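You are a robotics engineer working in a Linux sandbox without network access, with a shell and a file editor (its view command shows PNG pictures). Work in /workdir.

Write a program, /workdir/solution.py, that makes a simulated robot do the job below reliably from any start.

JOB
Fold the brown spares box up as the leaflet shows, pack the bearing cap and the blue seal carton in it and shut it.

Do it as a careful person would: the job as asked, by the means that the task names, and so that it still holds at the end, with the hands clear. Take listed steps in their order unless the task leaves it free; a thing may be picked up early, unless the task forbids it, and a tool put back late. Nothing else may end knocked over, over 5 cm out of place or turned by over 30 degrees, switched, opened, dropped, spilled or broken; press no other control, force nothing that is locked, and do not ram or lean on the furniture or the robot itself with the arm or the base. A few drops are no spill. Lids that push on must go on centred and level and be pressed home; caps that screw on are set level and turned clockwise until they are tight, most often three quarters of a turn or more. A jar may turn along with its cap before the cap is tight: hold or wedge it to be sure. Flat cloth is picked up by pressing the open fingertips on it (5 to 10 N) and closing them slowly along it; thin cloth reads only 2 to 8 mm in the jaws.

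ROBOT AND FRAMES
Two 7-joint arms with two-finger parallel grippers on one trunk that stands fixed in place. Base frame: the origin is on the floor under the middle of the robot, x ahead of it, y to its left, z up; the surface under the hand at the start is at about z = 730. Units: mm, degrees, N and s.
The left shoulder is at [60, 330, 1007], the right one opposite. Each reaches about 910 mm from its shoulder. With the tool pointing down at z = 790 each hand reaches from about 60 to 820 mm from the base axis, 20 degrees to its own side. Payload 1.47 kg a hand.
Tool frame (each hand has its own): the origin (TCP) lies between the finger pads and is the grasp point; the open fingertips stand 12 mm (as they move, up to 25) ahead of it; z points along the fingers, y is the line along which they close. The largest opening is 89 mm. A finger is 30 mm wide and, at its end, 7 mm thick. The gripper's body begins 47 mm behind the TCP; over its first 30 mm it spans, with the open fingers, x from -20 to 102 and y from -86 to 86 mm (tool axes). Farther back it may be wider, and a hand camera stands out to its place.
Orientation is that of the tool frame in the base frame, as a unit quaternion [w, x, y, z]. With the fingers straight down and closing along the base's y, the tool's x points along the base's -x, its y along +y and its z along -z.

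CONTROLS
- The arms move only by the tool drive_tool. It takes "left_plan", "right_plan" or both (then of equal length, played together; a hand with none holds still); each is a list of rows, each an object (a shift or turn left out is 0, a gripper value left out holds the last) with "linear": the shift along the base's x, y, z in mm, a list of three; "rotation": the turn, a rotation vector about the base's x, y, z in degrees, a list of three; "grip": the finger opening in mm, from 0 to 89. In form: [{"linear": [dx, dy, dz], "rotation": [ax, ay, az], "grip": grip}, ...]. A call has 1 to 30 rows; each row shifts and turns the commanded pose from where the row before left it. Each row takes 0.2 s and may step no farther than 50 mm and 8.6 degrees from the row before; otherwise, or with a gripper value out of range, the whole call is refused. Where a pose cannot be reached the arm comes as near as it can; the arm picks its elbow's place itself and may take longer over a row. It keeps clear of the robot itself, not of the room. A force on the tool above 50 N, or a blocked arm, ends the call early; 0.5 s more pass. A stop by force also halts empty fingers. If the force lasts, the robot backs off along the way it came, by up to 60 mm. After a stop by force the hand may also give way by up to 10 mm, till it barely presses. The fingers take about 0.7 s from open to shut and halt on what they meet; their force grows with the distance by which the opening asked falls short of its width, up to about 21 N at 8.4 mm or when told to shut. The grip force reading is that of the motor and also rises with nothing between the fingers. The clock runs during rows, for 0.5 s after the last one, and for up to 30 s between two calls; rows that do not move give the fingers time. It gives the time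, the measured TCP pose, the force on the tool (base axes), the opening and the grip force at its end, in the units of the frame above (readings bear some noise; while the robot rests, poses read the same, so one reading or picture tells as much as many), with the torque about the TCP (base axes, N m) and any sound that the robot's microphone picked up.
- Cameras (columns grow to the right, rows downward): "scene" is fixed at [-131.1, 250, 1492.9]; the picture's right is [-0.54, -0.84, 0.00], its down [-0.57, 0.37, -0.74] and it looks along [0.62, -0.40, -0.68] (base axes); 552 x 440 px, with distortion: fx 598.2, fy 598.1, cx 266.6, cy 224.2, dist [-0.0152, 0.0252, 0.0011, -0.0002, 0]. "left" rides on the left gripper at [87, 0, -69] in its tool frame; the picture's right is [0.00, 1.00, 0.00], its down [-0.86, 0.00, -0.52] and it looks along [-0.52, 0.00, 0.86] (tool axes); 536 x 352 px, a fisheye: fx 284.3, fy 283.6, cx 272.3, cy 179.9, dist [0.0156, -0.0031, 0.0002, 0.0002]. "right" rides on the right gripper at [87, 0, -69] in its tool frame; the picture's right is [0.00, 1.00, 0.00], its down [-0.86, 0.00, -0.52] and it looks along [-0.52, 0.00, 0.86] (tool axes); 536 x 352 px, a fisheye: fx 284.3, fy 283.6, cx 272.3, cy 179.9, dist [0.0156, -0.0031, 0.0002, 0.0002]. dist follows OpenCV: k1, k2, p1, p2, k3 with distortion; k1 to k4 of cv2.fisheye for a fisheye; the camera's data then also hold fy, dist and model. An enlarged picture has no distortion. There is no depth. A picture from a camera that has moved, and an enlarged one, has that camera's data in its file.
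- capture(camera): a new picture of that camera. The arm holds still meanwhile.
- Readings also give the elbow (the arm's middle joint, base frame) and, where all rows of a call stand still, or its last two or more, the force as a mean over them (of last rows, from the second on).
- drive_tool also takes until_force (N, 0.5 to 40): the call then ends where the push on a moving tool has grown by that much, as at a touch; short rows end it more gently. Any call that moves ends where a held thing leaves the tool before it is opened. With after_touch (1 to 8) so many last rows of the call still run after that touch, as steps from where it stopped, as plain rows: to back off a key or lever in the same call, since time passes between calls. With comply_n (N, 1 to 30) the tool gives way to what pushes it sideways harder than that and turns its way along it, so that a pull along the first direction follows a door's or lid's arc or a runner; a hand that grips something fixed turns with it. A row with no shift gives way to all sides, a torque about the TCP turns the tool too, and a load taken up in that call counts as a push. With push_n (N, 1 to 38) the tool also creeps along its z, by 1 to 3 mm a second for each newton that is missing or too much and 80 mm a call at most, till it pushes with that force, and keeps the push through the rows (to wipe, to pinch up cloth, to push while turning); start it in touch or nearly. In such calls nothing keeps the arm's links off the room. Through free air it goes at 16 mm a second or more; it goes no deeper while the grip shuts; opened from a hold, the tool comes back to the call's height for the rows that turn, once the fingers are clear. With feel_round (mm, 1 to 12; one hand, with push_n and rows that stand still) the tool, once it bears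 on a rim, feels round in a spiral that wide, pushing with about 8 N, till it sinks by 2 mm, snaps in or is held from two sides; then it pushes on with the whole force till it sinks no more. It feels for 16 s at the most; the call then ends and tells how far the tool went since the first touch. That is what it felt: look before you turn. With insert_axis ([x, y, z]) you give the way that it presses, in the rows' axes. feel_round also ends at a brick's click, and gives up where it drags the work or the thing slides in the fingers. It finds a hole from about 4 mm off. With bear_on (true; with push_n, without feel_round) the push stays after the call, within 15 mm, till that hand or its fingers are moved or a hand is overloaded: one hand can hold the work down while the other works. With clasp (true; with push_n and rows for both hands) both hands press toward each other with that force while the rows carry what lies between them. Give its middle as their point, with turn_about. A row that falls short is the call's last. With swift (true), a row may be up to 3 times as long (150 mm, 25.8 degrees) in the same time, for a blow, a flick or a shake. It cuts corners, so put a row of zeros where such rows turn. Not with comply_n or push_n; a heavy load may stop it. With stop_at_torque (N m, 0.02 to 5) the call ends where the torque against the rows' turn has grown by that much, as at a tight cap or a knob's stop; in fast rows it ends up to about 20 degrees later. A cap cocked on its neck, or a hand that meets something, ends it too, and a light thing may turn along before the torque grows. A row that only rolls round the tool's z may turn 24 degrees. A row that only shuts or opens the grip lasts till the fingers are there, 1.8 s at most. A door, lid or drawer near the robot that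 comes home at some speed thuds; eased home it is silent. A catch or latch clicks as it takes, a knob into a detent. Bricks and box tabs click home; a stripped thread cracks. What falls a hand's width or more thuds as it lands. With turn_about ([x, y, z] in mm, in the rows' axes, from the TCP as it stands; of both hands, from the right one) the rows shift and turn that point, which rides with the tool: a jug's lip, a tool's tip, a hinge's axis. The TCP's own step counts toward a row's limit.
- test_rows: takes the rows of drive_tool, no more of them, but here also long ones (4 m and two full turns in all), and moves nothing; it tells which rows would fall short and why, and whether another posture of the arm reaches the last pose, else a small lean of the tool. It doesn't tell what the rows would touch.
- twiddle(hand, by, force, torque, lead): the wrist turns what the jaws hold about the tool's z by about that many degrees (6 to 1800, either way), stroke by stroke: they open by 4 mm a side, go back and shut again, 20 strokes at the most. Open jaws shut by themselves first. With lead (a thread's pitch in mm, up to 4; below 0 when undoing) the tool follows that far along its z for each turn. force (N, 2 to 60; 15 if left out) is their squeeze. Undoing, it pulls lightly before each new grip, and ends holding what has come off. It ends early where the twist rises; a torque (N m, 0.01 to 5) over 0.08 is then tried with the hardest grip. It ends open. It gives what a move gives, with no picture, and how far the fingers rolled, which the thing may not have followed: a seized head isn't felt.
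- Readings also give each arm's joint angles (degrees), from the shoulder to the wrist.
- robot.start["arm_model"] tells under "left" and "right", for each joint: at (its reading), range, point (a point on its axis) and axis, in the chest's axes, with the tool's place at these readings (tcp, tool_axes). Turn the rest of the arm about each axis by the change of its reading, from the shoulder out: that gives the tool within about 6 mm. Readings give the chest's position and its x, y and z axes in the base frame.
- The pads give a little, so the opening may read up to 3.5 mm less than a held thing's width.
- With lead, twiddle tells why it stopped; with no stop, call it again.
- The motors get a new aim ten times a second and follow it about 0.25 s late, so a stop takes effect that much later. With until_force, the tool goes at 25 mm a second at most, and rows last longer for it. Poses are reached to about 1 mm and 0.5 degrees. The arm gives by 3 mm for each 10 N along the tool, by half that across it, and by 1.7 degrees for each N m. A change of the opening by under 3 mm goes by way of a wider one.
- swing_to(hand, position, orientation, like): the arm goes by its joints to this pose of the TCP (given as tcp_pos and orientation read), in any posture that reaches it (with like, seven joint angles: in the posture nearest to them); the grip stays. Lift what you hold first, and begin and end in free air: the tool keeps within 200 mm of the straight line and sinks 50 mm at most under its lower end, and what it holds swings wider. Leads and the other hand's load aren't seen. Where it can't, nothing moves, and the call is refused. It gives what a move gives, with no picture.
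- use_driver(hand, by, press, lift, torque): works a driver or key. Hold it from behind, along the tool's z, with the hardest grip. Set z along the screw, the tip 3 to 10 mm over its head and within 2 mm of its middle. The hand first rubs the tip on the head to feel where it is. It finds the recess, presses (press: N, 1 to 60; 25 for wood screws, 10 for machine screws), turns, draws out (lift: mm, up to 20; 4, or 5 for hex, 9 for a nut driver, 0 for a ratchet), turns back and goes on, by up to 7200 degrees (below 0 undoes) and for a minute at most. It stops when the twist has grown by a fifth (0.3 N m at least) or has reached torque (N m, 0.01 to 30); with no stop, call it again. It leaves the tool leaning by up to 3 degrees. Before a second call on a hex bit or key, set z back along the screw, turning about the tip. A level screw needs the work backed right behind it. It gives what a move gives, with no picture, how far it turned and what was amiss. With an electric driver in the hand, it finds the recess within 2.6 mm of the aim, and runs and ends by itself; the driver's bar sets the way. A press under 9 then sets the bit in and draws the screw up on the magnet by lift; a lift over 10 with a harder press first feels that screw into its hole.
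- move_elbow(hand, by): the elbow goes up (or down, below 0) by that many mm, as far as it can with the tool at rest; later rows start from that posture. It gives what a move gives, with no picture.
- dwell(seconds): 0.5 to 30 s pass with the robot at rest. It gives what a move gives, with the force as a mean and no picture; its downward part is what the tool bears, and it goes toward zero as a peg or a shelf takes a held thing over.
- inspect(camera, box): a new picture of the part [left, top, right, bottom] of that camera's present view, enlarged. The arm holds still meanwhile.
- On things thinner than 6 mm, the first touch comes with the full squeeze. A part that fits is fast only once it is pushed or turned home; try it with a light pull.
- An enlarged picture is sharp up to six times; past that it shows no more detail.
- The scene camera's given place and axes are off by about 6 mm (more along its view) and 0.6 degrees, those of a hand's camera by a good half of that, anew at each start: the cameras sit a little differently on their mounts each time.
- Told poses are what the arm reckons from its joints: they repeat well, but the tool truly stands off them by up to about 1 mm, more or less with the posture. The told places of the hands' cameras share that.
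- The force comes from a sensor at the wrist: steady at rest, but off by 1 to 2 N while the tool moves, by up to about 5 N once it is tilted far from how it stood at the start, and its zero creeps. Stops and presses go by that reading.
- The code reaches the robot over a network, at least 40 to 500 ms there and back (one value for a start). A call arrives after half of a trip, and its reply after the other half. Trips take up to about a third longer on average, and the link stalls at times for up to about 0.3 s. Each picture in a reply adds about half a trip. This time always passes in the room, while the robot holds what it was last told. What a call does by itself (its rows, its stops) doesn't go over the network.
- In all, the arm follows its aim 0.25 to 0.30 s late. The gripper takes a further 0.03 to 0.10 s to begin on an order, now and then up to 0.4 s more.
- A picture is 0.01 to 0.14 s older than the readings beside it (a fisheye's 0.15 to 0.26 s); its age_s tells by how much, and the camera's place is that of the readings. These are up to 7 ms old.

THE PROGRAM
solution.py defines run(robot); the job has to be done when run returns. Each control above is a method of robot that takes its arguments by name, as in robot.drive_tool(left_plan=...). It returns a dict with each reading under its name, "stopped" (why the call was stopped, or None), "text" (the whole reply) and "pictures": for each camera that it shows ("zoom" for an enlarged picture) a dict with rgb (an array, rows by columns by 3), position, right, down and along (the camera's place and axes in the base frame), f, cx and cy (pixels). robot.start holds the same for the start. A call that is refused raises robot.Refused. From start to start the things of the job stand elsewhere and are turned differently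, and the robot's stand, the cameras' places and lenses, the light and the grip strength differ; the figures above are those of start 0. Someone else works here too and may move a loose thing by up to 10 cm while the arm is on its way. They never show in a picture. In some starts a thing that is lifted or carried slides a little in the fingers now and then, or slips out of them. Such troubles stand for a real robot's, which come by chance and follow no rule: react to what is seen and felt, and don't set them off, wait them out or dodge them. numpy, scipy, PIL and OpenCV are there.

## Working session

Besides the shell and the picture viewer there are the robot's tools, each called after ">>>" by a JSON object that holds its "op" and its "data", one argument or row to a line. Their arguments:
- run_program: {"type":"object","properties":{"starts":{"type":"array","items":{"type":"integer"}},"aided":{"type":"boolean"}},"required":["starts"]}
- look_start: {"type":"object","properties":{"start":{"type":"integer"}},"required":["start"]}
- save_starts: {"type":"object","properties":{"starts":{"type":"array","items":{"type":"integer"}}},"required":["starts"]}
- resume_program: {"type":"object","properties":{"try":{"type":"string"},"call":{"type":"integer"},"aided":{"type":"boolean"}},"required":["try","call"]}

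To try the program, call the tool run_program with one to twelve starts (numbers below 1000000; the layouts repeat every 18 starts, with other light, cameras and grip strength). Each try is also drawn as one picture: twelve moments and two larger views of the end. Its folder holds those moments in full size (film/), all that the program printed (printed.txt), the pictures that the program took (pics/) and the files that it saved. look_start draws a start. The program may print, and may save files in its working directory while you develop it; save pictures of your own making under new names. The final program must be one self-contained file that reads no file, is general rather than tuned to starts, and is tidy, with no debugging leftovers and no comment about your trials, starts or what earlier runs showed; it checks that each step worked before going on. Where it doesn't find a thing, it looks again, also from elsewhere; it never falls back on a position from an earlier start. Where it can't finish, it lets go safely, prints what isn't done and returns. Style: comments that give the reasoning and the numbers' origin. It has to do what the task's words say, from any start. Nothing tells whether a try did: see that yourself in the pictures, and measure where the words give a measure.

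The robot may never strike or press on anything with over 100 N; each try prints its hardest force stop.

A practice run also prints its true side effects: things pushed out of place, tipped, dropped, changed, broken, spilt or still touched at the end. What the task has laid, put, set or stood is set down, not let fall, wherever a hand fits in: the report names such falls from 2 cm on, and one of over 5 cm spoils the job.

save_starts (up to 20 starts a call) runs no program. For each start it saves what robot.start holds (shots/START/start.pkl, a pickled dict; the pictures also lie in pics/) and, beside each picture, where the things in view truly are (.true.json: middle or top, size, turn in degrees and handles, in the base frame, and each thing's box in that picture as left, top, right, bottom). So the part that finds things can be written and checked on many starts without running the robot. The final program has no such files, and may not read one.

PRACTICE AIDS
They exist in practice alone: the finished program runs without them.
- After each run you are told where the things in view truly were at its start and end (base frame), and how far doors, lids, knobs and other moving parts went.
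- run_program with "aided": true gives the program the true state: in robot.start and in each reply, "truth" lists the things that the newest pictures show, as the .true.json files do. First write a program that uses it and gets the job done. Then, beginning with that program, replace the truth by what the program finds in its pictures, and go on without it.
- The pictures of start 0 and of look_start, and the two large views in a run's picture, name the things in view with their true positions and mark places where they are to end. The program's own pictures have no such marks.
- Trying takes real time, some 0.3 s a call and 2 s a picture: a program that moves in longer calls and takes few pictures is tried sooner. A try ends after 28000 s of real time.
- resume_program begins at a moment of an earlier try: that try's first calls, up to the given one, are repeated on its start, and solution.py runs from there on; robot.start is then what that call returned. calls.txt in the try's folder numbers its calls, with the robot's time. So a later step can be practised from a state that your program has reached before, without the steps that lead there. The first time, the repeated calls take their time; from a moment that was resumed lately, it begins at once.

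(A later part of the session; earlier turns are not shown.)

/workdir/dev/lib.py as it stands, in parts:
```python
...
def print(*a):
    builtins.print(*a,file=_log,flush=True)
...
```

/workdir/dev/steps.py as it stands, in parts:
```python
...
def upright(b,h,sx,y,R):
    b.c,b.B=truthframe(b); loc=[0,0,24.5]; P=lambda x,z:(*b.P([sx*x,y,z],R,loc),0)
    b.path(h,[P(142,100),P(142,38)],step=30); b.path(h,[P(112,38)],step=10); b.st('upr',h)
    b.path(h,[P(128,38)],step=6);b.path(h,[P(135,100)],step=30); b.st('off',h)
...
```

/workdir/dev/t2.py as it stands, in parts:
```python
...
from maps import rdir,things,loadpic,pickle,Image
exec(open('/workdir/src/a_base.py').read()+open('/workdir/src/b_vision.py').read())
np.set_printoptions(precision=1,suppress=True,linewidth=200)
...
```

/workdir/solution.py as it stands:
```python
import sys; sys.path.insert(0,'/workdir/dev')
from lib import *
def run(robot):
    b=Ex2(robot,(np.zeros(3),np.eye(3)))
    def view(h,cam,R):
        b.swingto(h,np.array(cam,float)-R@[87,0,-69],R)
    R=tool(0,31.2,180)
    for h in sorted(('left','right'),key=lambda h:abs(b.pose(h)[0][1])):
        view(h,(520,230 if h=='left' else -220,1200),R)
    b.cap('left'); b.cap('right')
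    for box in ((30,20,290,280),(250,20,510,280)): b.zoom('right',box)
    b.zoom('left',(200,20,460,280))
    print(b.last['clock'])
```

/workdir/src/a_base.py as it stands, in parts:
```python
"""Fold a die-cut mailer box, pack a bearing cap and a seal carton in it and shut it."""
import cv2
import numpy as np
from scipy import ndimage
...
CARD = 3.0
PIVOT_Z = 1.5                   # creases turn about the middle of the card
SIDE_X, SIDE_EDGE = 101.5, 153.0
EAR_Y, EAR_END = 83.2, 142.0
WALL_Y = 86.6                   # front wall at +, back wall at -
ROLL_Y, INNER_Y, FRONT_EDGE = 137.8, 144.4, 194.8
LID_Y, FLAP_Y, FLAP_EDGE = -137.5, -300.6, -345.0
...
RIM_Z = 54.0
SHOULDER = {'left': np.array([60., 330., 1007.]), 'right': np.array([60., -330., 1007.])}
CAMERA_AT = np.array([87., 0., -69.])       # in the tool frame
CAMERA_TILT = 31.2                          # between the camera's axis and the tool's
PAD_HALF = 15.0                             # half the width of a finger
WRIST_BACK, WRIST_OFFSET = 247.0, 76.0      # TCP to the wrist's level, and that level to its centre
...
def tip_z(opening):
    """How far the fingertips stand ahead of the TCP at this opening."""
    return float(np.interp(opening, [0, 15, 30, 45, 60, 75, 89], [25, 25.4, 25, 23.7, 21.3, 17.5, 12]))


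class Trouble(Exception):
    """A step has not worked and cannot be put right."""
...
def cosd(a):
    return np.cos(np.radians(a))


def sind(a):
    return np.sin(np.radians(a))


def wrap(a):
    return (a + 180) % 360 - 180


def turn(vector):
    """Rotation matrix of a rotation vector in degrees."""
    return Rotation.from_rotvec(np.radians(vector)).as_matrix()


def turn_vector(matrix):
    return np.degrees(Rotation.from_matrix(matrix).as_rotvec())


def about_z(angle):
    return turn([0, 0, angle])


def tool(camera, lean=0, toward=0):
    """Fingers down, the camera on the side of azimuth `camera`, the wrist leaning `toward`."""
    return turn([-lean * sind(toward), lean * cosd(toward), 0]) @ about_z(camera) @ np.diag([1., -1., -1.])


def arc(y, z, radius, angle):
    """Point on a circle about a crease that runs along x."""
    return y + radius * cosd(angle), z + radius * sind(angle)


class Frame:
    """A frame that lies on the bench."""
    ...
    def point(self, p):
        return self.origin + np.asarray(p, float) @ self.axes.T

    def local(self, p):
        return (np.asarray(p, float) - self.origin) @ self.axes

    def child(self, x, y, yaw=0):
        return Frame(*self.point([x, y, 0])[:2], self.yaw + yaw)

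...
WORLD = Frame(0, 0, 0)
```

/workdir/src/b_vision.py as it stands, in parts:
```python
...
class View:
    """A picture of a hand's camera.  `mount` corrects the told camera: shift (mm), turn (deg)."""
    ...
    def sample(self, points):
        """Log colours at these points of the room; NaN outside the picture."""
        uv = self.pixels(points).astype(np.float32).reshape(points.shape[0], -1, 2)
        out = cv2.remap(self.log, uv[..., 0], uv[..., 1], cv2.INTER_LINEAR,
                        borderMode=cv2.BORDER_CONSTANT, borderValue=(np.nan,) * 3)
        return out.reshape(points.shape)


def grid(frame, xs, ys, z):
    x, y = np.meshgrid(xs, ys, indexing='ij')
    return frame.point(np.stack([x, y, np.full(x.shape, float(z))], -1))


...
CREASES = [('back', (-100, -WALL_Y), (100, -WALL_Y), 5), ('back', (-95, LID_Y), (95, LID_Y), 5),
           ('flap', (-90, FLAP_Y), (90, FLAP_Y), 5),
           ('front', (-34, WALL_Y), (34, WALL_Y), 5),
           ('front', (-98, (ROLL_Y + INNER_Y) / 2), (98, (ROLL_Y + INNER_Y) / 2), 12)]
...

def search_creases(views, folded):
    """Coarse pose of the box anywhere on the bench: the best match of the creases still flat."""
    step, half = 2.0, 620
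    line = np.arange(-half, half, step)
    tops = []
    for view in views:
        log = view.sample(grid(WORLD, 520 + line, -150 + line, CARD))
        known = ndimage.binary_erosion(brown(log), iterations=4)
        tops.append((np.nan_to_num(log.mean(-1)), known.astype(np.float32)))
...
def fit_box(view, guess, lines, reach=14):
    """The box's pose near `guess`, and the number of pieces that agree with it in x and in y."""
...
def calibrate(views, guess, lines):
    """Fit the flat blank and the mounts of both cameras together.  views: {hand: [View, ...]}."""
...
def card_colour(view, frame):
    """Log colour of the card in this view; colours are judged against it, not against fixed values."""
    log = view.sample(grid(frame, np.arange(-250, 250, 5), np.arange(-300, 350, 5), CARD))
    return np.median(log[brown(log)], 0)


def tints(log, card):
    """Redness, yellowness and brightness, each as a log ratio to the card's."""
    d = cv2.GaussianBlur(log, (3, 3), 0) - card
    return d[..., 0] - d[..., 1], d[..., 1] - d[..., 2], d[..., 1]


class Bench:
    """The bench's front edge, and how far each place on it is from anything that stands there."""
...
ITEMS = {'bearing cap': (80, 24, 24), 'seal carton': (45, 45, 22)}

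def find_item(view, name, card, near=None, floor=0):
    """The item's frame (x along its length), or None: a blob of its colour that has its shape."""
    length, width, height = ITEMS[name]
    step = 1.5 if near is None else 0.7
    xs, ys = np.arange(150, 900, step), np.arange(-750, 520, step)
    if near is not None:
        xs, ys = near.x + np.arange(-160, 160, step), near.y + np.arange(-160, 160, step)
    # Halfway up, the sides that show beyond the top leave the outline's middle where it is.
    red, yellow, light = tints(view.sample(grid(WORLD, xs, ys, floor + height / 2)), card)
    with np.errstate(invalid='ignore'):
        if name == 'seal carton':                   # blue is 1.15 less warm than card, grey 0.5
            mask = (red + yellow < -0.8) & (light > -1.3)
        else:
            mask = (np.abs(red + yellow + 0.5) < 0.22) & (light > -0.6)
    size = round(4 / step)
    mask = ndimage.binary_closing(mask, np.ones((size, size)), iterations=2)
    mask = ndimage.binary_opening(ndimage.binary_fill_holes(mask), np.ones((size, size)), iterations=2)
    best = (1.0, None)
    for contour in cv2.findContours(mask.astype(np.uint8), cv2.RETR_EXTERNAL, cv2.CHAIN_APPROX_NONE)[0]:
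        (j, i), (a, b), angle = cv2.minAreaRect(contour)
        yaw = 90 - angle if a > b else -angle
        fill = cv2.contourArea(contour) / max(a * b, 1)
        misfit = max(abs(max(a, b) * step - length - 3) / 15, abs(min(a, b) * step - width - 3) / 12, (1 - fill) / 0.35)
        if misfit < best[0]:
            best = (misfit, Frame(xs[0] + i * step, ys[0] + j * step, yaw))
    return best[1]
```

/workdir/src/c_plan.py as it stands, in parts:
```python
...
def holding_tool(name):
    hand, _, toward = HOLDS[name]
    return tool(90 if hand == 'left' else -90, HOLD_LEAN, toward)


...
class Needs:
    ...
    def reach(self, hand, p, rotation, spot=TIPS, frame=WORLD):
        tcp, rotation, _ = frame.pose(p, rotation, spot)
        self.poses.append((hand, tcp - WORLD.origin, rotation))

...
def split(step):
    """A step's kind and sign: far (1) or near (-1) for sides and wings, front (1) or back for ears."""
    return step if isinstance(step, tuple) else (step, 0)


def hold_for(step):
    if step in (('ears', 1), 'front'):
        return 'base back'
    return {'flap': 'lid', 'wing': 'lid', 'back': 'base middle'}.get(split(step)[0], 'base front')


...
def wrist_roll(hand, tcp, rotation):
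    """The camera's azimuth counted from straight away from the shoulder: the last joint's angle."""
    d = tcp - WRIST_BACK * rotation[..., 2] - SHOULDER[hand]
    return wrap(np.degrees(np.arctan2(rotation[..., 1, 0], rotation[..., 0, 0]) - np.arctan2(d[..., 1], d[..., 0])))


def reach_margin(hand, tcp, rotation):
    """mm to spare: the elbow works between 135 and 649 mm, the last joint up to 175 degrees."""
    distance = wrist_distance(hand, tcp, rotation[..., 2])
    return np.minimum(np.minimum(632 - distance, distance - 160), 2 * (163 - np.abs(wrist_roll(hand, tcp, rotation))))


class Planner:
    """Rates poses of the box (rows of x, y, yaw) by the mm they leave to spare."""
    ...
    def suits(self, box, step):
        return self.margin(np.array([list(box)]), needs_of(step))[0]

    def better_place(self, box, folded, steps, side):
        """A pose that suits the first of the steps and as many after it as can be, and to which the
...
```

```bash
cd /workdir && cat > src/d_arm.py <<'EOF'
# ---------------------------------------------------------------------------------------------
# Moving
# ---------------------------------------------------------------------------------------------
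class Slipped(Trouble):
    """The carried item has left the fingers."""


class Hand:
    """One arm.  Rows are steps from the commanded pose, so that pose is kept here as `aim`."""

    def __init__(self, robot, name, readings):
        self.robot, self.name = robot, name
        self.readings = readings                    # the newest reply; both hands share it
        self.sign = 1 if name == 'left' else -1
        self.mount = np.zeros(6)
        self.aim = self.pose()
        self.carrying = self.bearing = False

    def call(self, control, **arguments):
        reply = getattr(self.robot, control)(**arguments)
        self.readings.update(reply)
        return reply

    def pose(self):
        w, x, y, z = self.readings[self.name + '_orientation']
        return np.array(self.readings[self.name + '_tcp_pos'], float), Rotation.from_quat([x, y, z, w]).as_matrix()

    def force(self):
        return np.array(self.readings[self.name + '_force'], float)

    def opening(self):
        return self.readings[self.name + '_gripper_width']

    def at(self, frame, spot=TIPS):
        """Where a spot of the tool is, in that frame."""
        tcp, rotation = self.pose()
        return frame.local(tcp + rotation @ spot)

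    def move(self, waypoints, step=40, **options):
        """Drive through waypoints (TCP, rotation, grip).  True if `until_force` ended the way."""
        goals, rows, (p, r) = [], [], self.aim
        for tcp, rotation, grip in waypoints:
            shift, spin = tcp - p, turn_vector(rotation @ r.T)
            n = max(1, int(np.ceil(max(np.linalg.norm(shift) / step, np.linalg.norm(spin) / 8))))
            row = {'linear': (shift / n).tolist(), 'rotation': (spin / n).tolist()}
            rows += [row if grip is None else {**row, 'grip': float(grip)}] * n
            goals += [(p + shift * k / n, turn(spin * k / n) @ r, grip) for k in range(1, n + 1)]
            p, r = tcp, rotation
        for first in range(0, len(rows), 30):
            why = self.call('drive_tool', **{self.name + '_plan': rows[first:first + 30]}, **options)['stopped']
            if why:
                self.aim = self.pose()
                if 'as was asked' in why:
                    return True
                if 'left the tool' not in why:
                    raise Trouble(f'the {self.name} arm was {why}')
                if self.carrying:
                    raise Slipped('an item slipped out of the fingers')
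                # Card that slides off between the pads also counts as a loss: go on from that row.
                row = re.search(r'row (\d+)', why)
                return self.move(goals[first + (int(row[1]) - 1 if row else 0):], step, **options)
        self.aim = p, r
        return False

    def shift(self, vector, grip=None, **options):
        return self.move([(self.aim[0] + vector, self.aim[1], grip)], **options)

    def touch(self, vector, force):
        """Feel along the vector; rows of 2 mm keep the overshoot under 1 mm."""
        return self.shift(vector, step=2, until_force=force)

    def grip(self, opening):
        self.shift(np.zeros(3), opening)
        return self.opening()

    def wait(self, seconds):
        self.call('dwell', seconds=seconds)

    def swing(self, tcp, rotation):
        """Go by the joints into the elbow-up posture, the arm in the upright plane through the wrist."""
        d = tcp - WRIST_BACK * rotation[:, 2] - SHOULDER[self.name]
        like = [-self.sign * np.degrees(np.arctan2(d[1], d[0])), 15, 0, 100, 0, 60,
                self.sign * wrist_roll(self.name, tcp, rotation)]
        x, y, z, w = Rotation.from_matrix(rotation).as_quat().tolist()
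        self.call('swing_to', hand=self.name, position=tcp.tolist(), orientation=[w, x, y, z],
                  like=[float(q) for q in like])
        self.aim = self.pose()

    def hover(self, waypoint):
        """Go to a pose in free air, or as near to it as the arm reaches with ease."""
        tcp, rotation, grip = waypoint
        roll = wrist_roll(self.name, tcp, rotation)
        rotation = about_z(np.clip(roll, -145, 145) - roll) @ rotation
        away = (tcp - SHOULDER[self.name]) * [1, 1, 0]
        places = [tcp + d * away / np.linalg.norm(away) for d in sorted(range(-300, 301, 10), key=abs)]
        tcp = next((p for p in places if reach_margin(self.name, p, rotation) > 5), tcp)
        # Turning in two halves keeps the last joint away from its stop, which lies behind the wrist.
        here, facing = self.aim
        swing = wrist_roll(self.name, tcp, rotation) - wrist_roll(self.name, here, facing)
        half = [((here + tcp) / 2, about_z(swing / 2) @ facing, grip)] if abs(swing) > 120 else []
        self.move(half + [(tcp, rotation, grip)])

    def bear_down(self, force):
        """Touch down and go on pressing.  The arm flexes sideways under the load and would shove
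        the card, so that push is driven out at the tips' stiffness of 1.5 N/mm."""
        free, slide = self.force(), np.zeros(3)
        if not self.touch([0, 0, -14], 3):
            raise Trouble('there is nothing under the holding hand')
        self.bearing = True
        for _ in range(4):
            rows = [{'linear': slide.tolist()}] + [{'linear': [0, 0, 0]}] * 5
            self.call('drive_tool', **{self.name + '_plan': rows}, push_n=force, insert_axis=[0, 0, -1], bear_on=True)
            load = self.force() - free
            if abs(load[2] - force) < 3 and np.hypot(*load[:2]) < 2:
                break
            slide = load * [1, 1, 0] / 1.5

    def rise(self, height):
        """Straight up until the tips are this high.  After a push the commanded pose lies below the
        measured one, so it is taken anew once the hand is free."""
        if self.bearing:
            self.aim, self.bearing = self.pose(), False
            self.shift([0, 0, 22], step=7)
            self.aim = self.pose()
        missing = height - self.at(WORLD)[2]
        if missing > 2:
            self.shift([0, 0, missing])

    def look(self):
        self.wait(0.5)                              # a fisheye picture is up to 0.26 s old
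        return View(self.call('capture', camera=self.name)['pictures'][self.name], self.mount)


EOF
cat > src/e_job.py <<'EOF'
# ---------------------------------------------------------------------------------------------
# The job
# ---------------------------------------------------------------------------------------------
def looking_down(frame, x, y, height, grip, azimuth=0):
    """Waypoint that puts a hand's camera above this place, looking straight down."""
    return frame.pose([x, y, height], tool(azimuth, CAMERA_TILT, azimuth + 180), CAMERA_AT, grip)


class Job:
    def __init__(self, robot):
        readings = dict(robot.start)
        self.left, self.right = Hand(robot, 'left', readings), Hand(robot, 'right', readings)
        self.hands = {'left': self.left, 'right': self.right}
        self.box = self.planner = self.held = None
        self.items, self.folded, self.packed, self.shut = {}, [], [], False

    # ----- finding things ---------------------------------------------------------------------
    def survey(self):
        """Find the blank, calibrate both cameras on its creases and map the bench."""
        for hand in sorted(self.hands.values(), key=lambda hand: abs(hand.aim[0][1])):
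            hand.swing(*looking_down(WORLD, 560, 220 * hand.sign, 470, None)[:2])
        lines = box_lines([])
        for _ in range(3):
            high = {name: [] for name in self.hands}
            # What the open fingers hide in the first picture shows in the second.
            for x, grip in ((560, 89), (440, 0)):
                for name, hand in self.hands.items():
                    hand.hover(looking_down(WORLD, x, 220 * hand.sign, 470, grip))
                    high[name].append(hand.look())
            self.box = max((search_creases(views, []) for views in high.values()), key=lambda found: found[0])[1]
            views = {name: [] for name in self.hands}
            # Seen from two sides, an offset of the camera parts from an offset of the blank.
            for hand, other in ((self.left, self.right), (self.right, self.left)):
                self.stand_by(other)
                y = 30 if hand is self.left else -120
                for place, azimuth in (((-50, y), 0), ((0, y + 70 * hand.sign), 90 * hand.sign)):
                    hand.hover(self.box.pose([*place, 170], tool(azimuth), TIPS, 0))
                    views[hand.name].append(hand.look())
            fits = [fit_box(view, self.box, lines) for seen in views.values() for view in seen]
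            if all(agree.min() >= 4 for _, agree in fits):
                break
            self.stand_by(self.right)
        else:
            raise Trouble('the blank was not found')
        self.box, mounts = calibrate({name: views[name] + high[name] for name in views}, self.box, lines)
        for name, hand in self.hands.items():
            hand.mount = mounts[name]
            for view in high[name]:
                view.mount = mounts[name]
        high = high['left'] + high['right']
        for name in ITEMS:
            found = find_item(high, name, self.box)
            if found:
                self.items[name] = found
        self.planner = Planner(Bench(high, self.box, self.items.values()), self.items)

    def stand_by(self, hand, box=None):
        """Up and off to the hand's own end of the box."""
        hand.rise(130)
        y = 230 if hand is self.left else -340
        hand.hover((box or self.box).pose([0, y, 230], tool(70 * hand.sign), TIPS, 0))

    def locate(self, hand):
        """Correct the box's pose by a look from beside the holding hand."""
        y = 110 if hand is self.left else -290 if self.held == 'lid' else -150
        lines = box_lines(self.folded)
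        hand.rise(110)
        for z in (150, 260, 200):
            hand.hover(self.box.pose([0, y, z], tool(80 * hand.sign), TIPS, 0))
            view = hand.look()
            box, agree = fit_box(view, self.box, lines)
            if agree.min() < 3 or agree.sum() < 12:         # someone may have moved it
                box, agree = fit_box(view, search_creases([view], self.folded)[1], lines)
            if agree.min() >= 3 and agree.sum() >= 12:
                self.box = box
                return view
        raise Trouble('the box was lost from sight')

    def find(self, name):
        """Look for an item with the left hand: where it last was, then round the box."""
        places = [self.box.child(x, y) for x, y in ((60, 150), (0, 300), (200, 50), (0, -50))]
        if name in self.items:
            places.insert(0, self.items[name])
        self.left.rise(130)
        for place in places:
            self.left.hover(looking_down(WORLD, place.x - 30, place.y, 330, 89))
            found = find_item([self.left.look()], name, self.box)
            if found:
                self.items[name] = found
                return found
        raise Trouble(f'the {name} was not found')

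    # ----- getting ready for a step -----------------------------------------------------------
    def let_go(self):
        for hand in self.hands.values():
            if hand.bearing:
                hand.rise(110)
        self.held = None

    def hold(self, name):
        if self.held != name:
            self.let_go()
            hand, place, _ = HOLDS[name]
            self.stand_by(self.left if hand == 'right' else self.right)
            hand = self.hands[hand]
            hand.rise(110)
            above, near = (self.box.pose([*place, z], holding_tool(name), HEEL, 0) for z in (110, 10))
            hand.hover(above)
            hand.move([above, near], step=25)
            hand.bear_down(28)          # at a friction of 0.5 this holds against the scoop's 8 N
            self.held = name

    def slide_box(self, steps):
        """Pinch a standing side and slide the box to where the next steps are within reach."""
        sides = [s for s in (1, -1) if ('side', s) in self.folded]
        side = max(sides, key=lambda s: self.planner.suits(self.box, ('handle', s)))
        goal = self.planner.better_place(self.box, self.folded, steps, side)
        if goal is None or self.planner.suits(goal, steps[0]) < self.planner.suits(self.box, steps[0]) + 5:
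            return
        self.let_go()
        self.stand_by(self.left, max(self.box, goal, key=lambda frame: frame.y))
        self.locate(self.right)
        start, hand = np.array(list(self.box)), self.right

        def handle(t, z, grip):
            return Frame(*(start + t * (np.array(list(goal)) - start))).pose([103 * side, -20, z], tool(-90), TIPS, grip)

        hand.move([handle(0, 110, 44), handle(0, 20, 44)], step=30)
        if not 1 < hand.grip(0) < 8:
            raise Trouble('the side is not between the fingers')
        hand.move([handle(t, 20, 0) for t in np.linspace(0.1, 1, 10)], step=15)
        self.box = goal
        hand.grip(44)
        hand.rise(110)

    def make_ready(self, steps):
        """Bring the box within reach, hold it down and see where it then lies."""
        name = hold_for(steps[0])
        holder, place, _ = HOLDS[name]
        worker = self.left if holder == 'right' else self.right
        for _ in range(3):
            if self.folded and self.planner.suits(self.box, steps[0]) < 0:
                self.slide_box(steps)
            self.hold(name)
            self.locate(worker)
            if np.hypot(*(self.hands[holder].at(self.box, HEEL)[:2] - place)) < 16:
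                return worker
            self.let_go()
        raise Trouble('the box does not stay where it is seen')

    # ----- folding ----------------------------------------------------------------------------
    def scoop(self, panel, radius, chain=False):
        """Get a flat panel's edge onto the outer finger's pad and raise it by 40 degrees.

        The finger is too thick to go under the card.  So one corner of the pad is pressed against
        the edge and lifts it by friction, while the hand rolls till the other corner is back on
        the bench; a small twist then brings that corner under the edge.  Returns the hand's pose
        as a function of the panel's angle."""
        hand, frame, edge = self.hands[panel.hand], panel.frame(self.box), -panel.length
        first, second = panel.corner(-PAD_HALF), panel.corner(PAD_HALF)
        square, rolled = panel.rotation(5, 3.2, 4.5), panel.rotation(-13, 6.2, 4.5)
        level = second - [0, 0, (rolled @ (second - first))[2] / rolled[2, 2]]      # as high as `first`
        y0 = panel.along - PAD_HALF * panel.camera
        y1 = y0 + (rolled @ (level - first))[1]

        def at(x, z):
            return frame.pose([x, y0, z], square, first, SCOOP_OPENING)

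        def load():
            return (hand.force() - free) @ frame.axes

        def swept(angle, opening=SCOOP_OPENING):
            # The squeeze fades as the panel comes to lie on the pad; past upright the tip takes over.
            bite = (np.interp(angle, [10, 25, 50], [squeeze, squeeze + 4, 18]) if chain
                    else np.interp(angle, [20, 35, 60], [squeeze, squeeze * 0.7, 2]))
            over, early = np.interp(angle, [85, 110], [0, 1]), np.interp(angle, [25, 60], [1, 0])
            r = radius - bite - 5 * over
            p = [met + radius - r * cosd(angle) - 1.5 * over * sind(angle), y1,
                 bench + r * sind(angle) + sag * np.interp(angle, [20, 50], [1, 0]) + 1.5 * over * (1 - cosd(angle))]
            lean = np.interp(angle, [8, 20, 60, 90], [10, SCOOP_LEAN, SCOOP_LEAN, 0])
            spot = level + over * (second - level) + panel.corner(PAD_HALF, opening) - second
            return frame.pose(p, panel.rotation(-13 * early, lean, -4.5 * early), spot, opening)

        hand.hover(at(edge + 9, 110))
        hand.move([at(edge + 9, 110), at(edge + 9, 9)], step=30)
        free = hand.force()
        if not hand.touch([0, 0, -10], 2):
            raise Trouble('the panel is not under the finger')
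        top, met = hand.at(frame, first)[2], edge
        for _ in range(4):
            hand.move([at(met - 6, top + 4), at(met - 6, top + 1)])
            if hand.touch([0, 0, -4.5], 2):
                bench = hand.at(frame, first)[2]
            else:                                   # the edge overhangs the bench
                bench = top - 2.5
                hand.shift([0, 0, bench - hand.at(frame, first)[2]])
            for _ in range(3):
                hand.touch(frame.axes @ [13, 0, 0], 3)
                met = hand.at(frame, first + [0, panel.corner(0, hand.opening())[1] - first[1], 0])[0]
                if met > edge - 2.5:
                    break
                hand.shift([0, 0, 0.6])             # it was the bench that held the finger back
            squeeze = 8 + load()[0]                 # 8 N, at the finger's 1 N/mm
            hand.move([at(met + squeeze, bench - 1)])
            # The arm bends under that load and moves the corner up or down: aim off by as much.
            sag = bench - 1 + load()[2] / 3 - hand.at(frame, first)[2]
            roll = [(7.5, y0, rolled, first), (7.5, y0, panel.rotation(-13, 6.2, 0), first),
                    (7.5, y1, panel.rotation(-13, 6.2, -4.5), level), (12, y1, panel.rotation(-13, 10.2, -4.5), level)]
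            way = [frame.pose([met + squeeze + z * z / 2 / radius, y, bench + z + sag], rotation, spot)
                   for z, y, rotation, spot in roll]
            way += [swept(a) for a in [np.degrees(19 / radius)] + [15, 20] * chain + [30, 40]]
            hand.move(way, step=2.5, spin=4)
            if np.hypot(load()[0], load()[2]) > 2:  # the crease pushes back with 3 to 7 N
                return swept, load
            hand.move([at(met - 6, 30)])
        raise Trouble('the panel did not come up')

    def fold_panel(self, step, furthest):
        """A crease keeps about two thirds of its bend, so the panel goes over well past upright."""
        panel = PANELS[step]
        hand = self.hands[panel.hand]
        swept, load = self.scoop(panel, panel.length)
        hand.move([swept(a, np.interp(a, [50, 120], [SCOOP_OPENING, 25])) for a in np.linspace(48, furthest, 17)])
        hand.wait(3)
        pressed = load()[2]
        hand.move([swept(a, 25) for a in np.linspace(furthest, 70, 9)[1:]])
        hand.shift(panel.frame(self.box).axes @ [-8, 0, 0])
        hand.rise(110)
        if pressed < 1.5:
            raise Trouble('the panel slid off the finger')

    def fold_ears(self, hand, end):
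        """Sweep both ears of one end inward with the shut fingers, 36 mm from their creases."""
        rotation = tool(EAR_CAMERA * end)
        axes = rotation[:2, :2]
        for side in (-1, 1):
            def at(angle, gap=0, z=14):
                along = np.array([-side * sind(angle), end * cosd(angle)])
                out = np.array([side * cosd(angle), end * sind(angle)])
                corner = axes @ (np.clip(2.5 * out @ axes, -1, 1) * [16, 13])      # half the shut fingers' section
                p = [103 * side, EAR_Y * end] + 36 * along + (CARD / 2 + gap) * out + corner
                return self.box.pose([*p, z], rotation, TIPS, 0)

            hand.move([at(-40, 8, 100), at(-40, 8)], step=30)      # an ear splays out by up to 25 degrees
            hand.move([at(a) for a in np.linspace(-40, 160, 17)])
            hand.wait(2)
            hand.move([at(a) for a in np.linspace(160, 85, 6)] + [at(85, 0, 100)])

    def right_sides(self):
        """Folding the ears leans the sides out again; stand them up so the front wall clears the ears."""
        rotation = tool(EAR_CAMERA)
        half = np.abs(rotation[0, :2]) @ [PAD_HALF, 12]
        for side in (1, -1):
            def at(gap, z):
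                return self.box.pose([side * (SIDE_X + half + gap), 60, z], rotation, TIPS, 0)

            self.left.move([at(28, 100), at(28, 38)], step=30)
            self.left.move([at(-1.5, 38), at(14, 38)], step=8)
            self.left.move([at(21, 100)])

    def roll_front_wall(self):
        """Raise the front wall, roll its inner half over the ears and squeeze its tabs home."""
        hand, panel = self.left, PANELS['front']
        self.right_sides()
        self.scoop(panel, FRONT_EDGE - WALL_Y, chain=True)

        def pad(finger, y, z, lean, opening):
            """The tip of the outer (1) or the inner (-1) finger at this place."""
            return self.box.pose([0, y, z], tool(0, lean, 90), [0, -finger * opening / 2, tip_z(opening)], opening)

        # The outer pad stands the wall up and lays the inner half level over the ears.
        way = [pad(1, *arc(WALL_Y, PIVOT_Z, 91, a), lean, opening) for a, lean, opening in zip(
            np.linspace(50, 93, 7), np.maximum(np.linspace(20, -4, 7), 0), np.linspace(75, 34, 7))]
        way += [pad(1, *arc(86, RIM_Z, 39, a), 0, np.interp(a, [132, 156], [30, 22])) for a in range(108, 157, 12)]
        way += [pad(1, *arc(84, RIM_Z, 39, a), 0, opening) for a, opening in ((168, 16), (178, 10), (184, 4), (186, 0))]
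        hand.move(way, step=15)
        # The inner finger stays on it while the outer one opens over the rim, to back the wall.
        way = [pad(-1, 42, 50, np.interp(opening, [0, 30], [-6, -12]), opening) for opening in range(0, 61, 6)]
        hand.move(way + [pad(-1, 42, 50, lean, 60) for lean in (-6, 2, 10, 18)], step=15)
        way = [pad(-1, *arc(80, 53, 41, a), lean, opening) for a, lean, opening in (
            (192, 18, 56), (202, 16, 52), (213, 12, 46), (225, 8, 40))]
        hand.move(way + [pad(-1, 57, 22, 4, 33), pad(1, 89, 20, 0, 30)], step=15)
        # The tabs only go home when they are pushed low down.
        hand.move([pad(1, 89, 8, 0, 34)])
        for opening in (26, 20, 14, 8):
            hand.move([pad(1, 89, 8, 0, opening)])
        thickness = hand.grip(0)
        hand.move([pad(1, 93, 9, 0, 26)])
        hand.rise(110)
        if not 6 < thickness < 12.5:                # wall, ear and inner wall: three cards
            raise Trouble('the front wall is not locked')

    def lid_pusher(self, angle, radius):
        """Shut fingers behind the lid, on a circle about the back wall's lower crease."""
        lean = np.interp(angle, [10, 50, 90], [35, 30, 10])
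        return self.box.pose([0, *arc(-WALL_Y, PIVOT_Z, radius, 180 - angle)], tool(0, lean, -90), TIPS, 0)

    def lid_closer(self, angle, radius):
        """Shut fingers on the lid, while it stands open by this angle on the upright back wall."""
        y, z = arc(-WALL_Y, 52.4, radius, angle)
        return self.box.pose([0, y - 2.5 * sind(angle), z + 2.5 * cosd(angle)], tool(0, 10, -90), TIPS, 0)

    def raise_lid(self):
        """Lift the lid by its flap so that it stays off the bench, then bend both creases from behind."""
        hand = self.right

        def by_flap(angle, grip, up=14):
            y, z = arc(-WALL_Y, PIVOT_Z, -FLAP_Y - WALL_Y, 180 - angle)
            return self.box.pose([0, y + up * sind(angle), z + up * cosd(angle)], tool(0, 0.75 * angle, 90), TIPS, grip)

        hand.hover(by_flap(0, 45, 100))
        hand.move([by_flap(0, 45, 100), by_flap(0, 45)], step=30)
        if not 1 < hand.grip(0) < 8:
            raise Trouble('the flap is not between the fingers')
        hand.move([by_flap(a, 0) for a in [*np.linspace(4, 52, 10), *np.linspace(45, 22, 4)]])
        hand.grip(45)
        hand.shift(self.box.axes @ [0, 10, 70])
        hand.move([self.box.pose([0, y, z], tool(0, lean, -90), TIPS, 0)
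                   for y, z, lean in ((-345, 170, 20), (-345, 8, 35), (-293, 8, 35))], step=30)
        hand.move([self.lid_pusher(a, 200) for a in np.linspace(5, 50, 9)]
                  + [self.lid_pusher(a, 190) for a in np.linspace(56, 86, 6)]
                  + [self.lid_closer(a, 135) for a in np.linspace(90, 55, 6)])
        hand.move([self.lid_closer(a, 135) for a in np.linspace(65, 105, 5)]
                  + [self.lid_pusher(a, 190) for a in np.linspace(72, 40, 6)])
        hand.move([self.box.pose([0, -310, 140], tool(0, 20, -90), TIPS, 0)])
        hand.rise(230)

    def fold(self, step, worker):
        kind, sign = split(step)
        if kind == 'ears':
            self.fold_ears(worker, sign)
        elif kind == 'front':
            self.roll_front_wall()
        elif kind == 'back':
            self.raise_lid()
        else:
            self.fold_panel(step, 176 if kind == 'flap' else 162)

    # ----- packing ----------------------------------------------------------------------------
    def best_grasp(self, name, item):
        """The tool's rotation at the item and at its place in the box: as upright as reach allows."""
        options = []
        for azimuth in range(0, 360, 180 if name == 'bearing cap' else 90):
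            for lean in range(-24, 25, 6):          # along the pads, which then still lie flat on the item
                for tilt in (-10, -5, 0, 5, 10):
                    rotation = tool(azimuth, lean, azimuth) @ turn([tilt, 0, 0])
                    pick = [item.pose([0, 0, z], rotation, TIPS) for z in (8, 80)]
                    place = self.box.child(*PLACES[name], 90 - azimuth)
                    put = [place.pose([0, 0, z], rotation, TIPS) for z in (8, 80)]
                    spare = min(reach_margin('left', tcp, r) for tcp, r, _ in pick + put)
                    cost = abs(lean) + 3 * abs(tilt) + abs(wrist_roll('left', *pick[0][:2]) - 30) / 30
                    options.append((cost - 5 * min(spare - 3, 0), rotation, place))
        return min(options, key=lambda option: option[0])[1:]

    def in_box(self, name):
        """Whether the item lies on the floor of the box, clear of where the wings and the flap go."""
        length, width, _ = ITEMS[name]
        corners = self.box.local(self.items[name].point([[x * length / 2, y * width / 2, 0] for x in (-1, 1) for y in (-1, 1)]))
        return bool((np.abs(corners[:, :2]) < [88, 68]).all())

    def pack(self, name):
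        hand, width = self.left, ITEMS[name][1]
        item = self.find(name)
        for _ in range(4):                          # until it lies still under the hand
            rotation, place = self.best_grasp(name, item)
            hand.hover(item.pose([0, 0, 85], rotation, TIPS, 89))
            seen = find_item([hand.look()], name, self.box, near=item) or self.find(name)
            moved, item = np.linalg.norm(seen.origin - item.origin), seen
            self.items[name] = item
            if moved < 10:
                break
        rotation, place = self.best_grasp(name, item)
        low = 6 + np.abs(rotation[2, :2]) @ [PAD_HALF, width / 2 + 14]     # keeps a leaning tip off the bench
        hand.move([item.pose([0, 0, z], rotation, TIPS, width + 24) for z in (85, 40)], step=25)
        if hand.move([item.pose([0, 0, low], rotation, TIPS)], step=5, until_force=8):
            raise Trouble(f'a finger came down on the {name}')
        if abs(hand.grip(0) - width) > 7:
            raise Trouble(f'the {name} is not between the fingers')
        hand.carrying = True
        clear = low + RIM_Z + 14
        hand.move([item.pose([0, 0, clear], rotation, TIPS)], step=20)
        hand.hover(place.pose([0, 0, clear], rotation, TIPS))
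        if abs(hand.opening() - width) > 7:
            raise Slipped(f'the {name} slipped out of the fingers')
        hand.move([place.pose([0, 0, z], rotation, TIPS) for z in (clear, low + 28)], step=15)
        hand.touch([0, 0, -30], 3)
        hand.carrying = False
        hand.grip(width + 16)
        hand.rise(110)

    def pack_all(self):
        self.let_go()
        self.stand_by(self.right)
        for name in ITEMS:
            for _ in range(5):
                self.locate(self.left)
                try:
                    self.pack(name)
                    self.items[name] = self.box.child(*PLACES[name])
                    self.find(name)
                    if self.in_box(name):
                        self.packed.append(name)
                        break
                except Trouble as trouble:
                    print('Trying again:', trouble)
                    self.get_clear()
            else:
                raise Trouble(f'the {name} is not in the box')

    # ----- shutting ---------------------------------------------------------------------------
    def shut_lid(self):
        """The left fingers press on the front wall: they hold the box and lead the flap in like a
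        shoehorn.  The wings' slanted edges lead themselves in."""
        left, right = self.left, self.right
        self.locate(left)
        horn = [self.box.pose([0, 74, z], tool(90, 20, 90), [-PAD_HALF, 0, 25], 0) for z in (110, 66)]
        left.move(horn, step=25)
        left.bear_down(12)
        right.hover(self.box.pose([0, -310, 230], tool(0, 20, -90), TIPS, 0))
        right.move([self.box.pose([0, -310, 120], tool(0, 30, -90), TIPS, 0)]
                   + [self.lid_pusher(a, 190) for a in np.linspace(32, 86, 10)])
        free = right.force()
        right.move([self.lid_closer(a, np.interp(a, [42, 90], [110, 135])) for a in np.linspace(90, 10, 14)])
        left.rise(130)
        self.stand_by(left)
        right.move([self.lid_closer(a, 110) for a in (6, 3, 0, -2)])
        right.wait(3)
        right.move([self.lid_closer(a, 110) for a in (5, 10, 20)])
        right.rise(130)
        self.shut = True

    # ----- all of it --------------------------------------------------------------------------
    def get_clear(self):
        """Open whatever pinches, set nothing down from a height, and lift both hands."""
        for hand in self.hands.values():
            hand.aim, hand.carrying = hand.aim if hand.bearing else hand.pose(), False
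            if not hand.bearing and 1 < hand.opening() < 60:
                hand.grip(hand.opening() + 20)
        for hand in sorted(self.hands.values(), key=lambda hand: hand.bearing):
            hand.rise(130)
        self.held = None

    def do_all(self):
        self.survey()
        first = max((1, -1), key=lambda s: self.planner.suits(self.box, ('side', s)))
        steps = [('side', first), ('side', -first), ('ears', -1), ('ears', 1), 'front',
                 'flap', ('wing', 1), ('wing', -1), 'back']
        for i, step in enumerate(steps):
            for tries_left in (2, 1, 0):
                try:
                    self.fold(step, self.make_ready(steps[i:]))
                    break
                except Trouble as trouble:
                    if not tries_left:
                        raise
                    print('Trying again:', trouble)
                    self.get_clear()
            self.folded.append(step)
        self.pack_all()
        self.shut_lid()
        self.stand_by(self.right)


def run(robot):
    job = Job(robot)
    try:
        job.do_all()
        print('The box is folded, packed and shut.')
    except (Trouble, robot.Refused) as trouble:
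        print(f'Not finished: {trouble}.  Folded: {job.folded}; packed: {job.packed}; the lid is not shut.')
        try:
            job.get_clear()
        except (Trouble, robot.Refused) as trouble:
            print(f'The hands are not clear: {trouble}.')
EOF
python3 - <<'EOF'
p='/workdir/src/d_arm.py'; s=open(p).read()
s=s.replace("def move(self, waypoints, step=40, **options):","def move(self, waypoints, step=40, spin=8, **options):")
s=s.replace("""            shift, spin = tcp - p, turn_vector(rotation @ r.T)
            n = max(1, int(np.ceil(max(np.linalg.norm(shift) / step, np.linalg.norm(spin) / 8))))
            row = {'linear': (shift / n).tolist(), 'rotation': (spin / n).tolist()}""","""            shift, twist = tcp - p, turn_vector(rotation @ r.T)
            n = max(1, int(np.ceil(max(np.linalg.norm(shift) / step, np.linalg.norm(twist) / spin))))
            row = {'linear': (shift / n).tolist(), 'rotation': (twist / n).tolist()}""").replace("turn(spin * k / n)","turn(twist * k / n)").replace("0):], step, **options)","0):], step, spin, **options)")
open(p,'w').write(s)
p='/workdir/src/a_base.py'; s=open(p).read()
s=s.replace('import cv2\n','import re\n\nimport cv2\n',1).rstrip()+'\n\n\n'
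open(p,'w').write(s)
EOF
```

```text
(no output)
```

```bash
cd /workdir && python3 - <<'EOF'
p='src/b_vision.py'; s=open(p).read()
a=s.index("def find_item(")
s=s[:a]+'''def item_blobs(view, name, box, near):
    """Blobs of the item's colour that lie on bare bench or card, each with how ill it fits its shape."""
    length, width, height = ITEMS[name]
    step, xs, ys = 1.2, np.arange(150, 900, 1.2), np.arange(-750, 520, 1.2)
    if near is not None:
        step, xs, ys = 0.7, near.x + np.arange(-160, 160, 0.7), near.y + np.arange(-160, 160, 0.7)
    # Halfway up, the sides that show beyond the top leave the outline's middle where it is.
    log = view.sample(grid(WORLD, xs, ys, height / 2))
    red, yellow, light = tints(log, card_colour(view, box))
    with np.errstate(invalid='ignore'):
        bare = (np.abs(red + yellow) < 0.25) & (light > -1.2)
        if name == 'seal carton':                   # blue is 1.15 less warm than card, grey 0.5
            mask = (red + yellow < -0.8) & (light > -1.3)
        else:
            mask = (np.abs(red + yellow + 0.5) < 0.25) & (light > -0.9)
    size = np.ones((round(4 / step),) * 2)
    mask = ndimage.binary_closing(mask, size, iterations=2)
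    mask = ndimage.binary_opening(ndimage.binary_fill_holes(mask), size, iterations=2)
    for contour in cv2.findContours(mask.astype(np.uint8), cv2.RETR_EXTERNAL, cv2.CHAIN_APPROX_NONE)[0]:
        (j, i), (a, b), angle = cv2.minAreaRect(contour)
        fill = cv2.contourArea(contour) / max(a * b, 1)
        misfit = max(abs(max(a, b) * step - length - 3) / 16, abs(min(a, b) * step - width - 4) / 14, (1 - fill) / 0.4)
        if misfit < 1:
            ring = np.zeros(mask.shape, np.uint8)
            cv2.polylines(ring, [cv2.boxPoints(((j, i), (a + 16 / step, b + 16 / step), angle)).astype(np.int32)], True, 1)
            if bare[ring > 0].mean() > 0.6:
                yield misfit, Frame(xs[0] + i * step, ys[0] + j * step, 90 - angle if a > b else -angle)


def find_item(views, name, box, near=None):
    """The item's frame (x along its length), or None."""
    blobs = [blob for view in views for blob in item_blobs(view, name, box, near)]
    return min(blobs, key=lambda blob: blob[0])[1] if blobs else None


'''
s=s.replace('''def search_creases(''','''def box_lines(folded):
    """The lines by which the box is found at this stage: (end, end, width)."""
    hidden = {*folded, *(('flap', ('wing', 1), ('wing', -1)) if 'back' in folded else ())}
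    lines = [((*a, CARD), (*b, CARD), width) for part, a, b, width in CREASES if part not in hidden]
    return lines


def search_creases(''')
open(p,'w').write(s)
EOF
cat > dev/hook.py <<'EOF'


# ======================= DEV HOOK (never in the final program) =======================
import os, pickle, builtins, traceback, time as _time
np.set_printoptions(precision=1, suppress=True, linewidth=250)
CFG = dict(CONFIG)
_log = open('log.txt', 'a')
def log(*a): builtins.print(' '.join(' '.join(str(x) for x in a).split()), file=_log, flush=True)
def print(*a): builtins.print(*a); log('PRINT', *a)
TRUTH = {}; NCALL = [CFG.get('call', 0)]; JOB = []
SHORT={'left side':'Ls','right side':'Rs','left front ear':'LF','right front ear':'RF','left back ear':'LB','right back ear':'RB','front wall':'fw','wall top':'wt','inner wall':'iw','back wall':'bw','lid':'lid','left lid wing':'Lw','right lid wing':'Rw','lid flap':'fl'}
def take(r):
    for t in r.get('truth') or []: TRUTH[t['name'].replace('brown spares box ', '')] = dict(t, n=NCALL[0])
def trueframe():
    if 'brown spares box' not in TRUTH: return None
    n = TRUTH['brown spares box']['n']; t = {k: v for k, v in TRUTH.items() if v['n'] == n}
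    ref = {'right side': (-101.5, 0), 'left side': (101.5, 0), 'front wall': (0, 86.6), 'back wall': (0, -86.6)}
    if abs(t.get('back wall', {'now': 9})['now']) < 2:
        ref['lid'] = (0, -137.5)
        if abs(t.get('lid', {'now': 9})['now']) < 2: ref.update({'lid flap': (0, -300.6), 'left lid wing': (97, -219.2), 'right lid wing': (-97, -219.2)})
    A = np.array([(0, 0)] + [ref[k] for k in ref if k in t], float); Q = np.array([t['brown spares box']['centre'][:2]] + [t[k]['pivot'][:2] for k in ref if k in t], float)
    a = A - A.mean(0); q = Q - Q.mean(0)
    ang = np.degrees(np.arctan2((a[:, 0] * q[:, 1] - a[:, 1] * q[:, 0]).sum(), (a * q).sum())) if len(A) > 3 else wrap(t['brown spares box']['yaw'] + 180)
    return Frame(*(Q.mean(0) - about_z(ang)[:2, :2] @ A.mean(0)), ang)
def err(f, t=None):
    t = t or trueframe()
    return None if t is None or f is None else np.r_[t.local(f.origin)[:2], wrap(f.yaw - t.yaw)]
def angles(): return ' '.join(f"{v}={TRUTH[k]['now']:.0f}" for k, v in SHORT.items() if k in TRUTH and abs(TRUTH[k]['now']) > 1.5)
_call = Hand.call
def call(self, control, **a):
    r = _call(self, control, **a); NCALL[0] += 1; take(r); job = JOB[0]; box = job.box or WORLD
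    odd = {k: r[k] for k in r if 'reach' in k or 'short' in k or 'sound' in k or 'hear' in k or 'micro' in k}
    if control != 'capture' and (control != 'dwell' or a['seconds'] > .6):
        f = [x.name for x in traceback.extract_stack()[:-1] if x.name not in ('move', 'shift', 'call', 'wrapped')]
        o = job.left if self is job.right else job.right
        why = r['stopped'] and ('T' if 'as was asked' in r['stopped'] else 'STOP ' + r['stopped'][:90])
        log(f"{NCALL[0]} {r['clock']:.0f}s", '.'.join(f[-2:]), self.name[0], self.at(box, [0, 0, tip_z(self.opening())]), 'F', self.force() @ box.axes, f'g{self.opening()}',
            'o', np.round(o.force() @ box.axes).astype(int), '|', angles(), '|', err(job.box), why or '', odd or '',
            np.round(r[self.name + '_joint angles']).astype(int) if odd or f[-1] == 'hover' else '')
    return r
Hand.call = call
_look = Hand.look; LOOKS = []
def look(self):
    v = _look(self); job = JOB[0]; t = trueframe()
    LOOKS.append(dict(call=NCALL[0], hand=self.name, picture=v.picture, mount=self.mount, true=t and list(t), guess=job.box and list(job.box), folded=list(job.folded), held=job.held,
                      truth={k: dict(x) for k, x in TRUTH.items()}, by=[x.name for x in traceback.extract_stack()[-4:-1]]))
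    pickle.dump(LOOKS[-1], open(f'look_{NCALL[0]:04d}.pkl', 'wb'))
    return v
Hand.look = look
if CFG.get('truebox'):
    _fit = fit_box
    def fit_box(view, guess, lines, reach=14):
        if JOB[0].planner is None: return _fit(view, guess, lines, reach)
        if lines:
            f, n = _fit(view, guess, lines, reach); log('  fit', err(f), n)
        return trueframe(), np.array([20, 20])
_locate = Job.locate
def locate(self, hand, *a):
    v = _locate(self, hand, *a); log('  located', np.array(list(self.box)), 'err', err(self.box)); return v
Job.locate = locate
_fi = find_item
def find_item(views, name, box, near=None):
    f = _fi(views, name, box, near); t = TRUTH.get('blue seal carton' if name == 'seal carton' else name)
    t = t and Frame(*t['centre'][:2], t['yaw']); e = t and err(f, t)
    if e is not None: P = 180 if name == 'bearing cap' else 90; e[2] = (e[2] + P / 2) % P - P / 2
    log('  item', name, f and np.array(list(f)), 'err', e)
    return t if CFG.get('trueitems') and t else f
find_item.__name__ = 'find_item'
def save(job, tag):
    b = job.planner.bench
    pickle.dump(dict(box=list(job.box), items={k: list(v) for k, v in job.items.items()}, folded=job.folded, packed=job.packed, held=job.held, edge=b.edge, distance=b.distance, truth=TRUTH,
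                     hands={k: (h.mount, h.aim, h.bearing) for k, h in job.hands.items()}, readings={k: v for k, v in job.left.readings.items() if k != 'pictures'}), open(f'state_{NCALL[0]}.pkl', 'wb'))
    log('=====', tag, 'call', NCALL[0], np.array(list(job.box)))
for _n in ('make_ready', 'pack_all', 'shut_lid'):
    def wrapped(self, *a, _f=getattr(Job, _n), _n=_n):
        save(self, (_n, a and a[0][0], a and round(self.planner.suits(self.box, a[0][0])))); return _f(self, *a)
    setattr(Job, _n, wrapped)
_survey = Job.survey
def survey(self):
    if 'call' not in CFG:
        _survey(self); log('mounts', self.left.mount, self.right.mount, 'err', err(self.box), 'edge', self.planner.bench.edge * [1, 1000]); return
    s = pickle.load(open(f"/workdir/runs/{CFG['try']}/state_{CFG['call']}.pkl", 'rb'))
    self.box = Frame(*s['box']); self.items = {k: Frame(*v) for k, v in s['items'].items()}; self.folded, self.packed, self.held = s['folded'], s['packed'], s['held']
    b = Bench.__new__(Bench); b.edge, b.distance = s['edge'], s['distance']; self.planner = Planner(b, self.items); TRUTH.update(s['truth'])
    for k, h in self.hands.items(): h.mount, h.aim, h.bearing = s['hands'][k]
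Job.survey = survey
_init = Job.__init__
def init(self, robot):
    if 'call' in CFG and 'left_tcp_pos' not in robot.start:
        robot.start.update(pickle.load(open(f"/workdir/runs/{CFG['try']}/state_{CFG['call']}.pkl", 'rb'))['readings'])
    _init(self, robot); JOB.append(self); take(robot.start)
Job.__init__ = init
_run = run
def run(robot):
    try: _run(robot)
    except Exception: log(traceback.format_exc()); raise
    log('END', angles())
EOF
cat > build.sh <<'EOF'
#!/bin/bash
# usage: build.sh            -> final program;  build.sh "dict(truebox=1)" -> with the dev hook
cd /workdir
cat src/a_base.py src/b_vision.py src/c_plan.py src/d_arm.py src/e_job.py > solution.py
if [ -n "$1" ]; then sed "s|dict(CONFIG)|$1|" dev/hook.py >> solution.py; fi
python3 -m py_compile solution.py && wc -l solution.py
EOF
chmod +x build.sh
python3 - <<'EOF'
p='/workdir/src/e_job.py'; s=open(p).read()
s=s.replace("""        for i, step in enumerate(steps):
            for tries_left in (2, 1, 0):
                try:
                    self.fold(step, self.make_ready(steps[i:]))
""","""        while steps := [step for step in steps if step not in self.folded]:
            for tries_left in (2, 1, 0):
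                try:
                    self.fold(steps[0], self.make_ready(steps))
""").replace("self.folded.append(step)","self.folded.append(steps[0])")
open(p,'w').write(s)
EOF
./build.sh "dict(truebox=1,trueitems=1)"
```

```text
1318 solution.py
```

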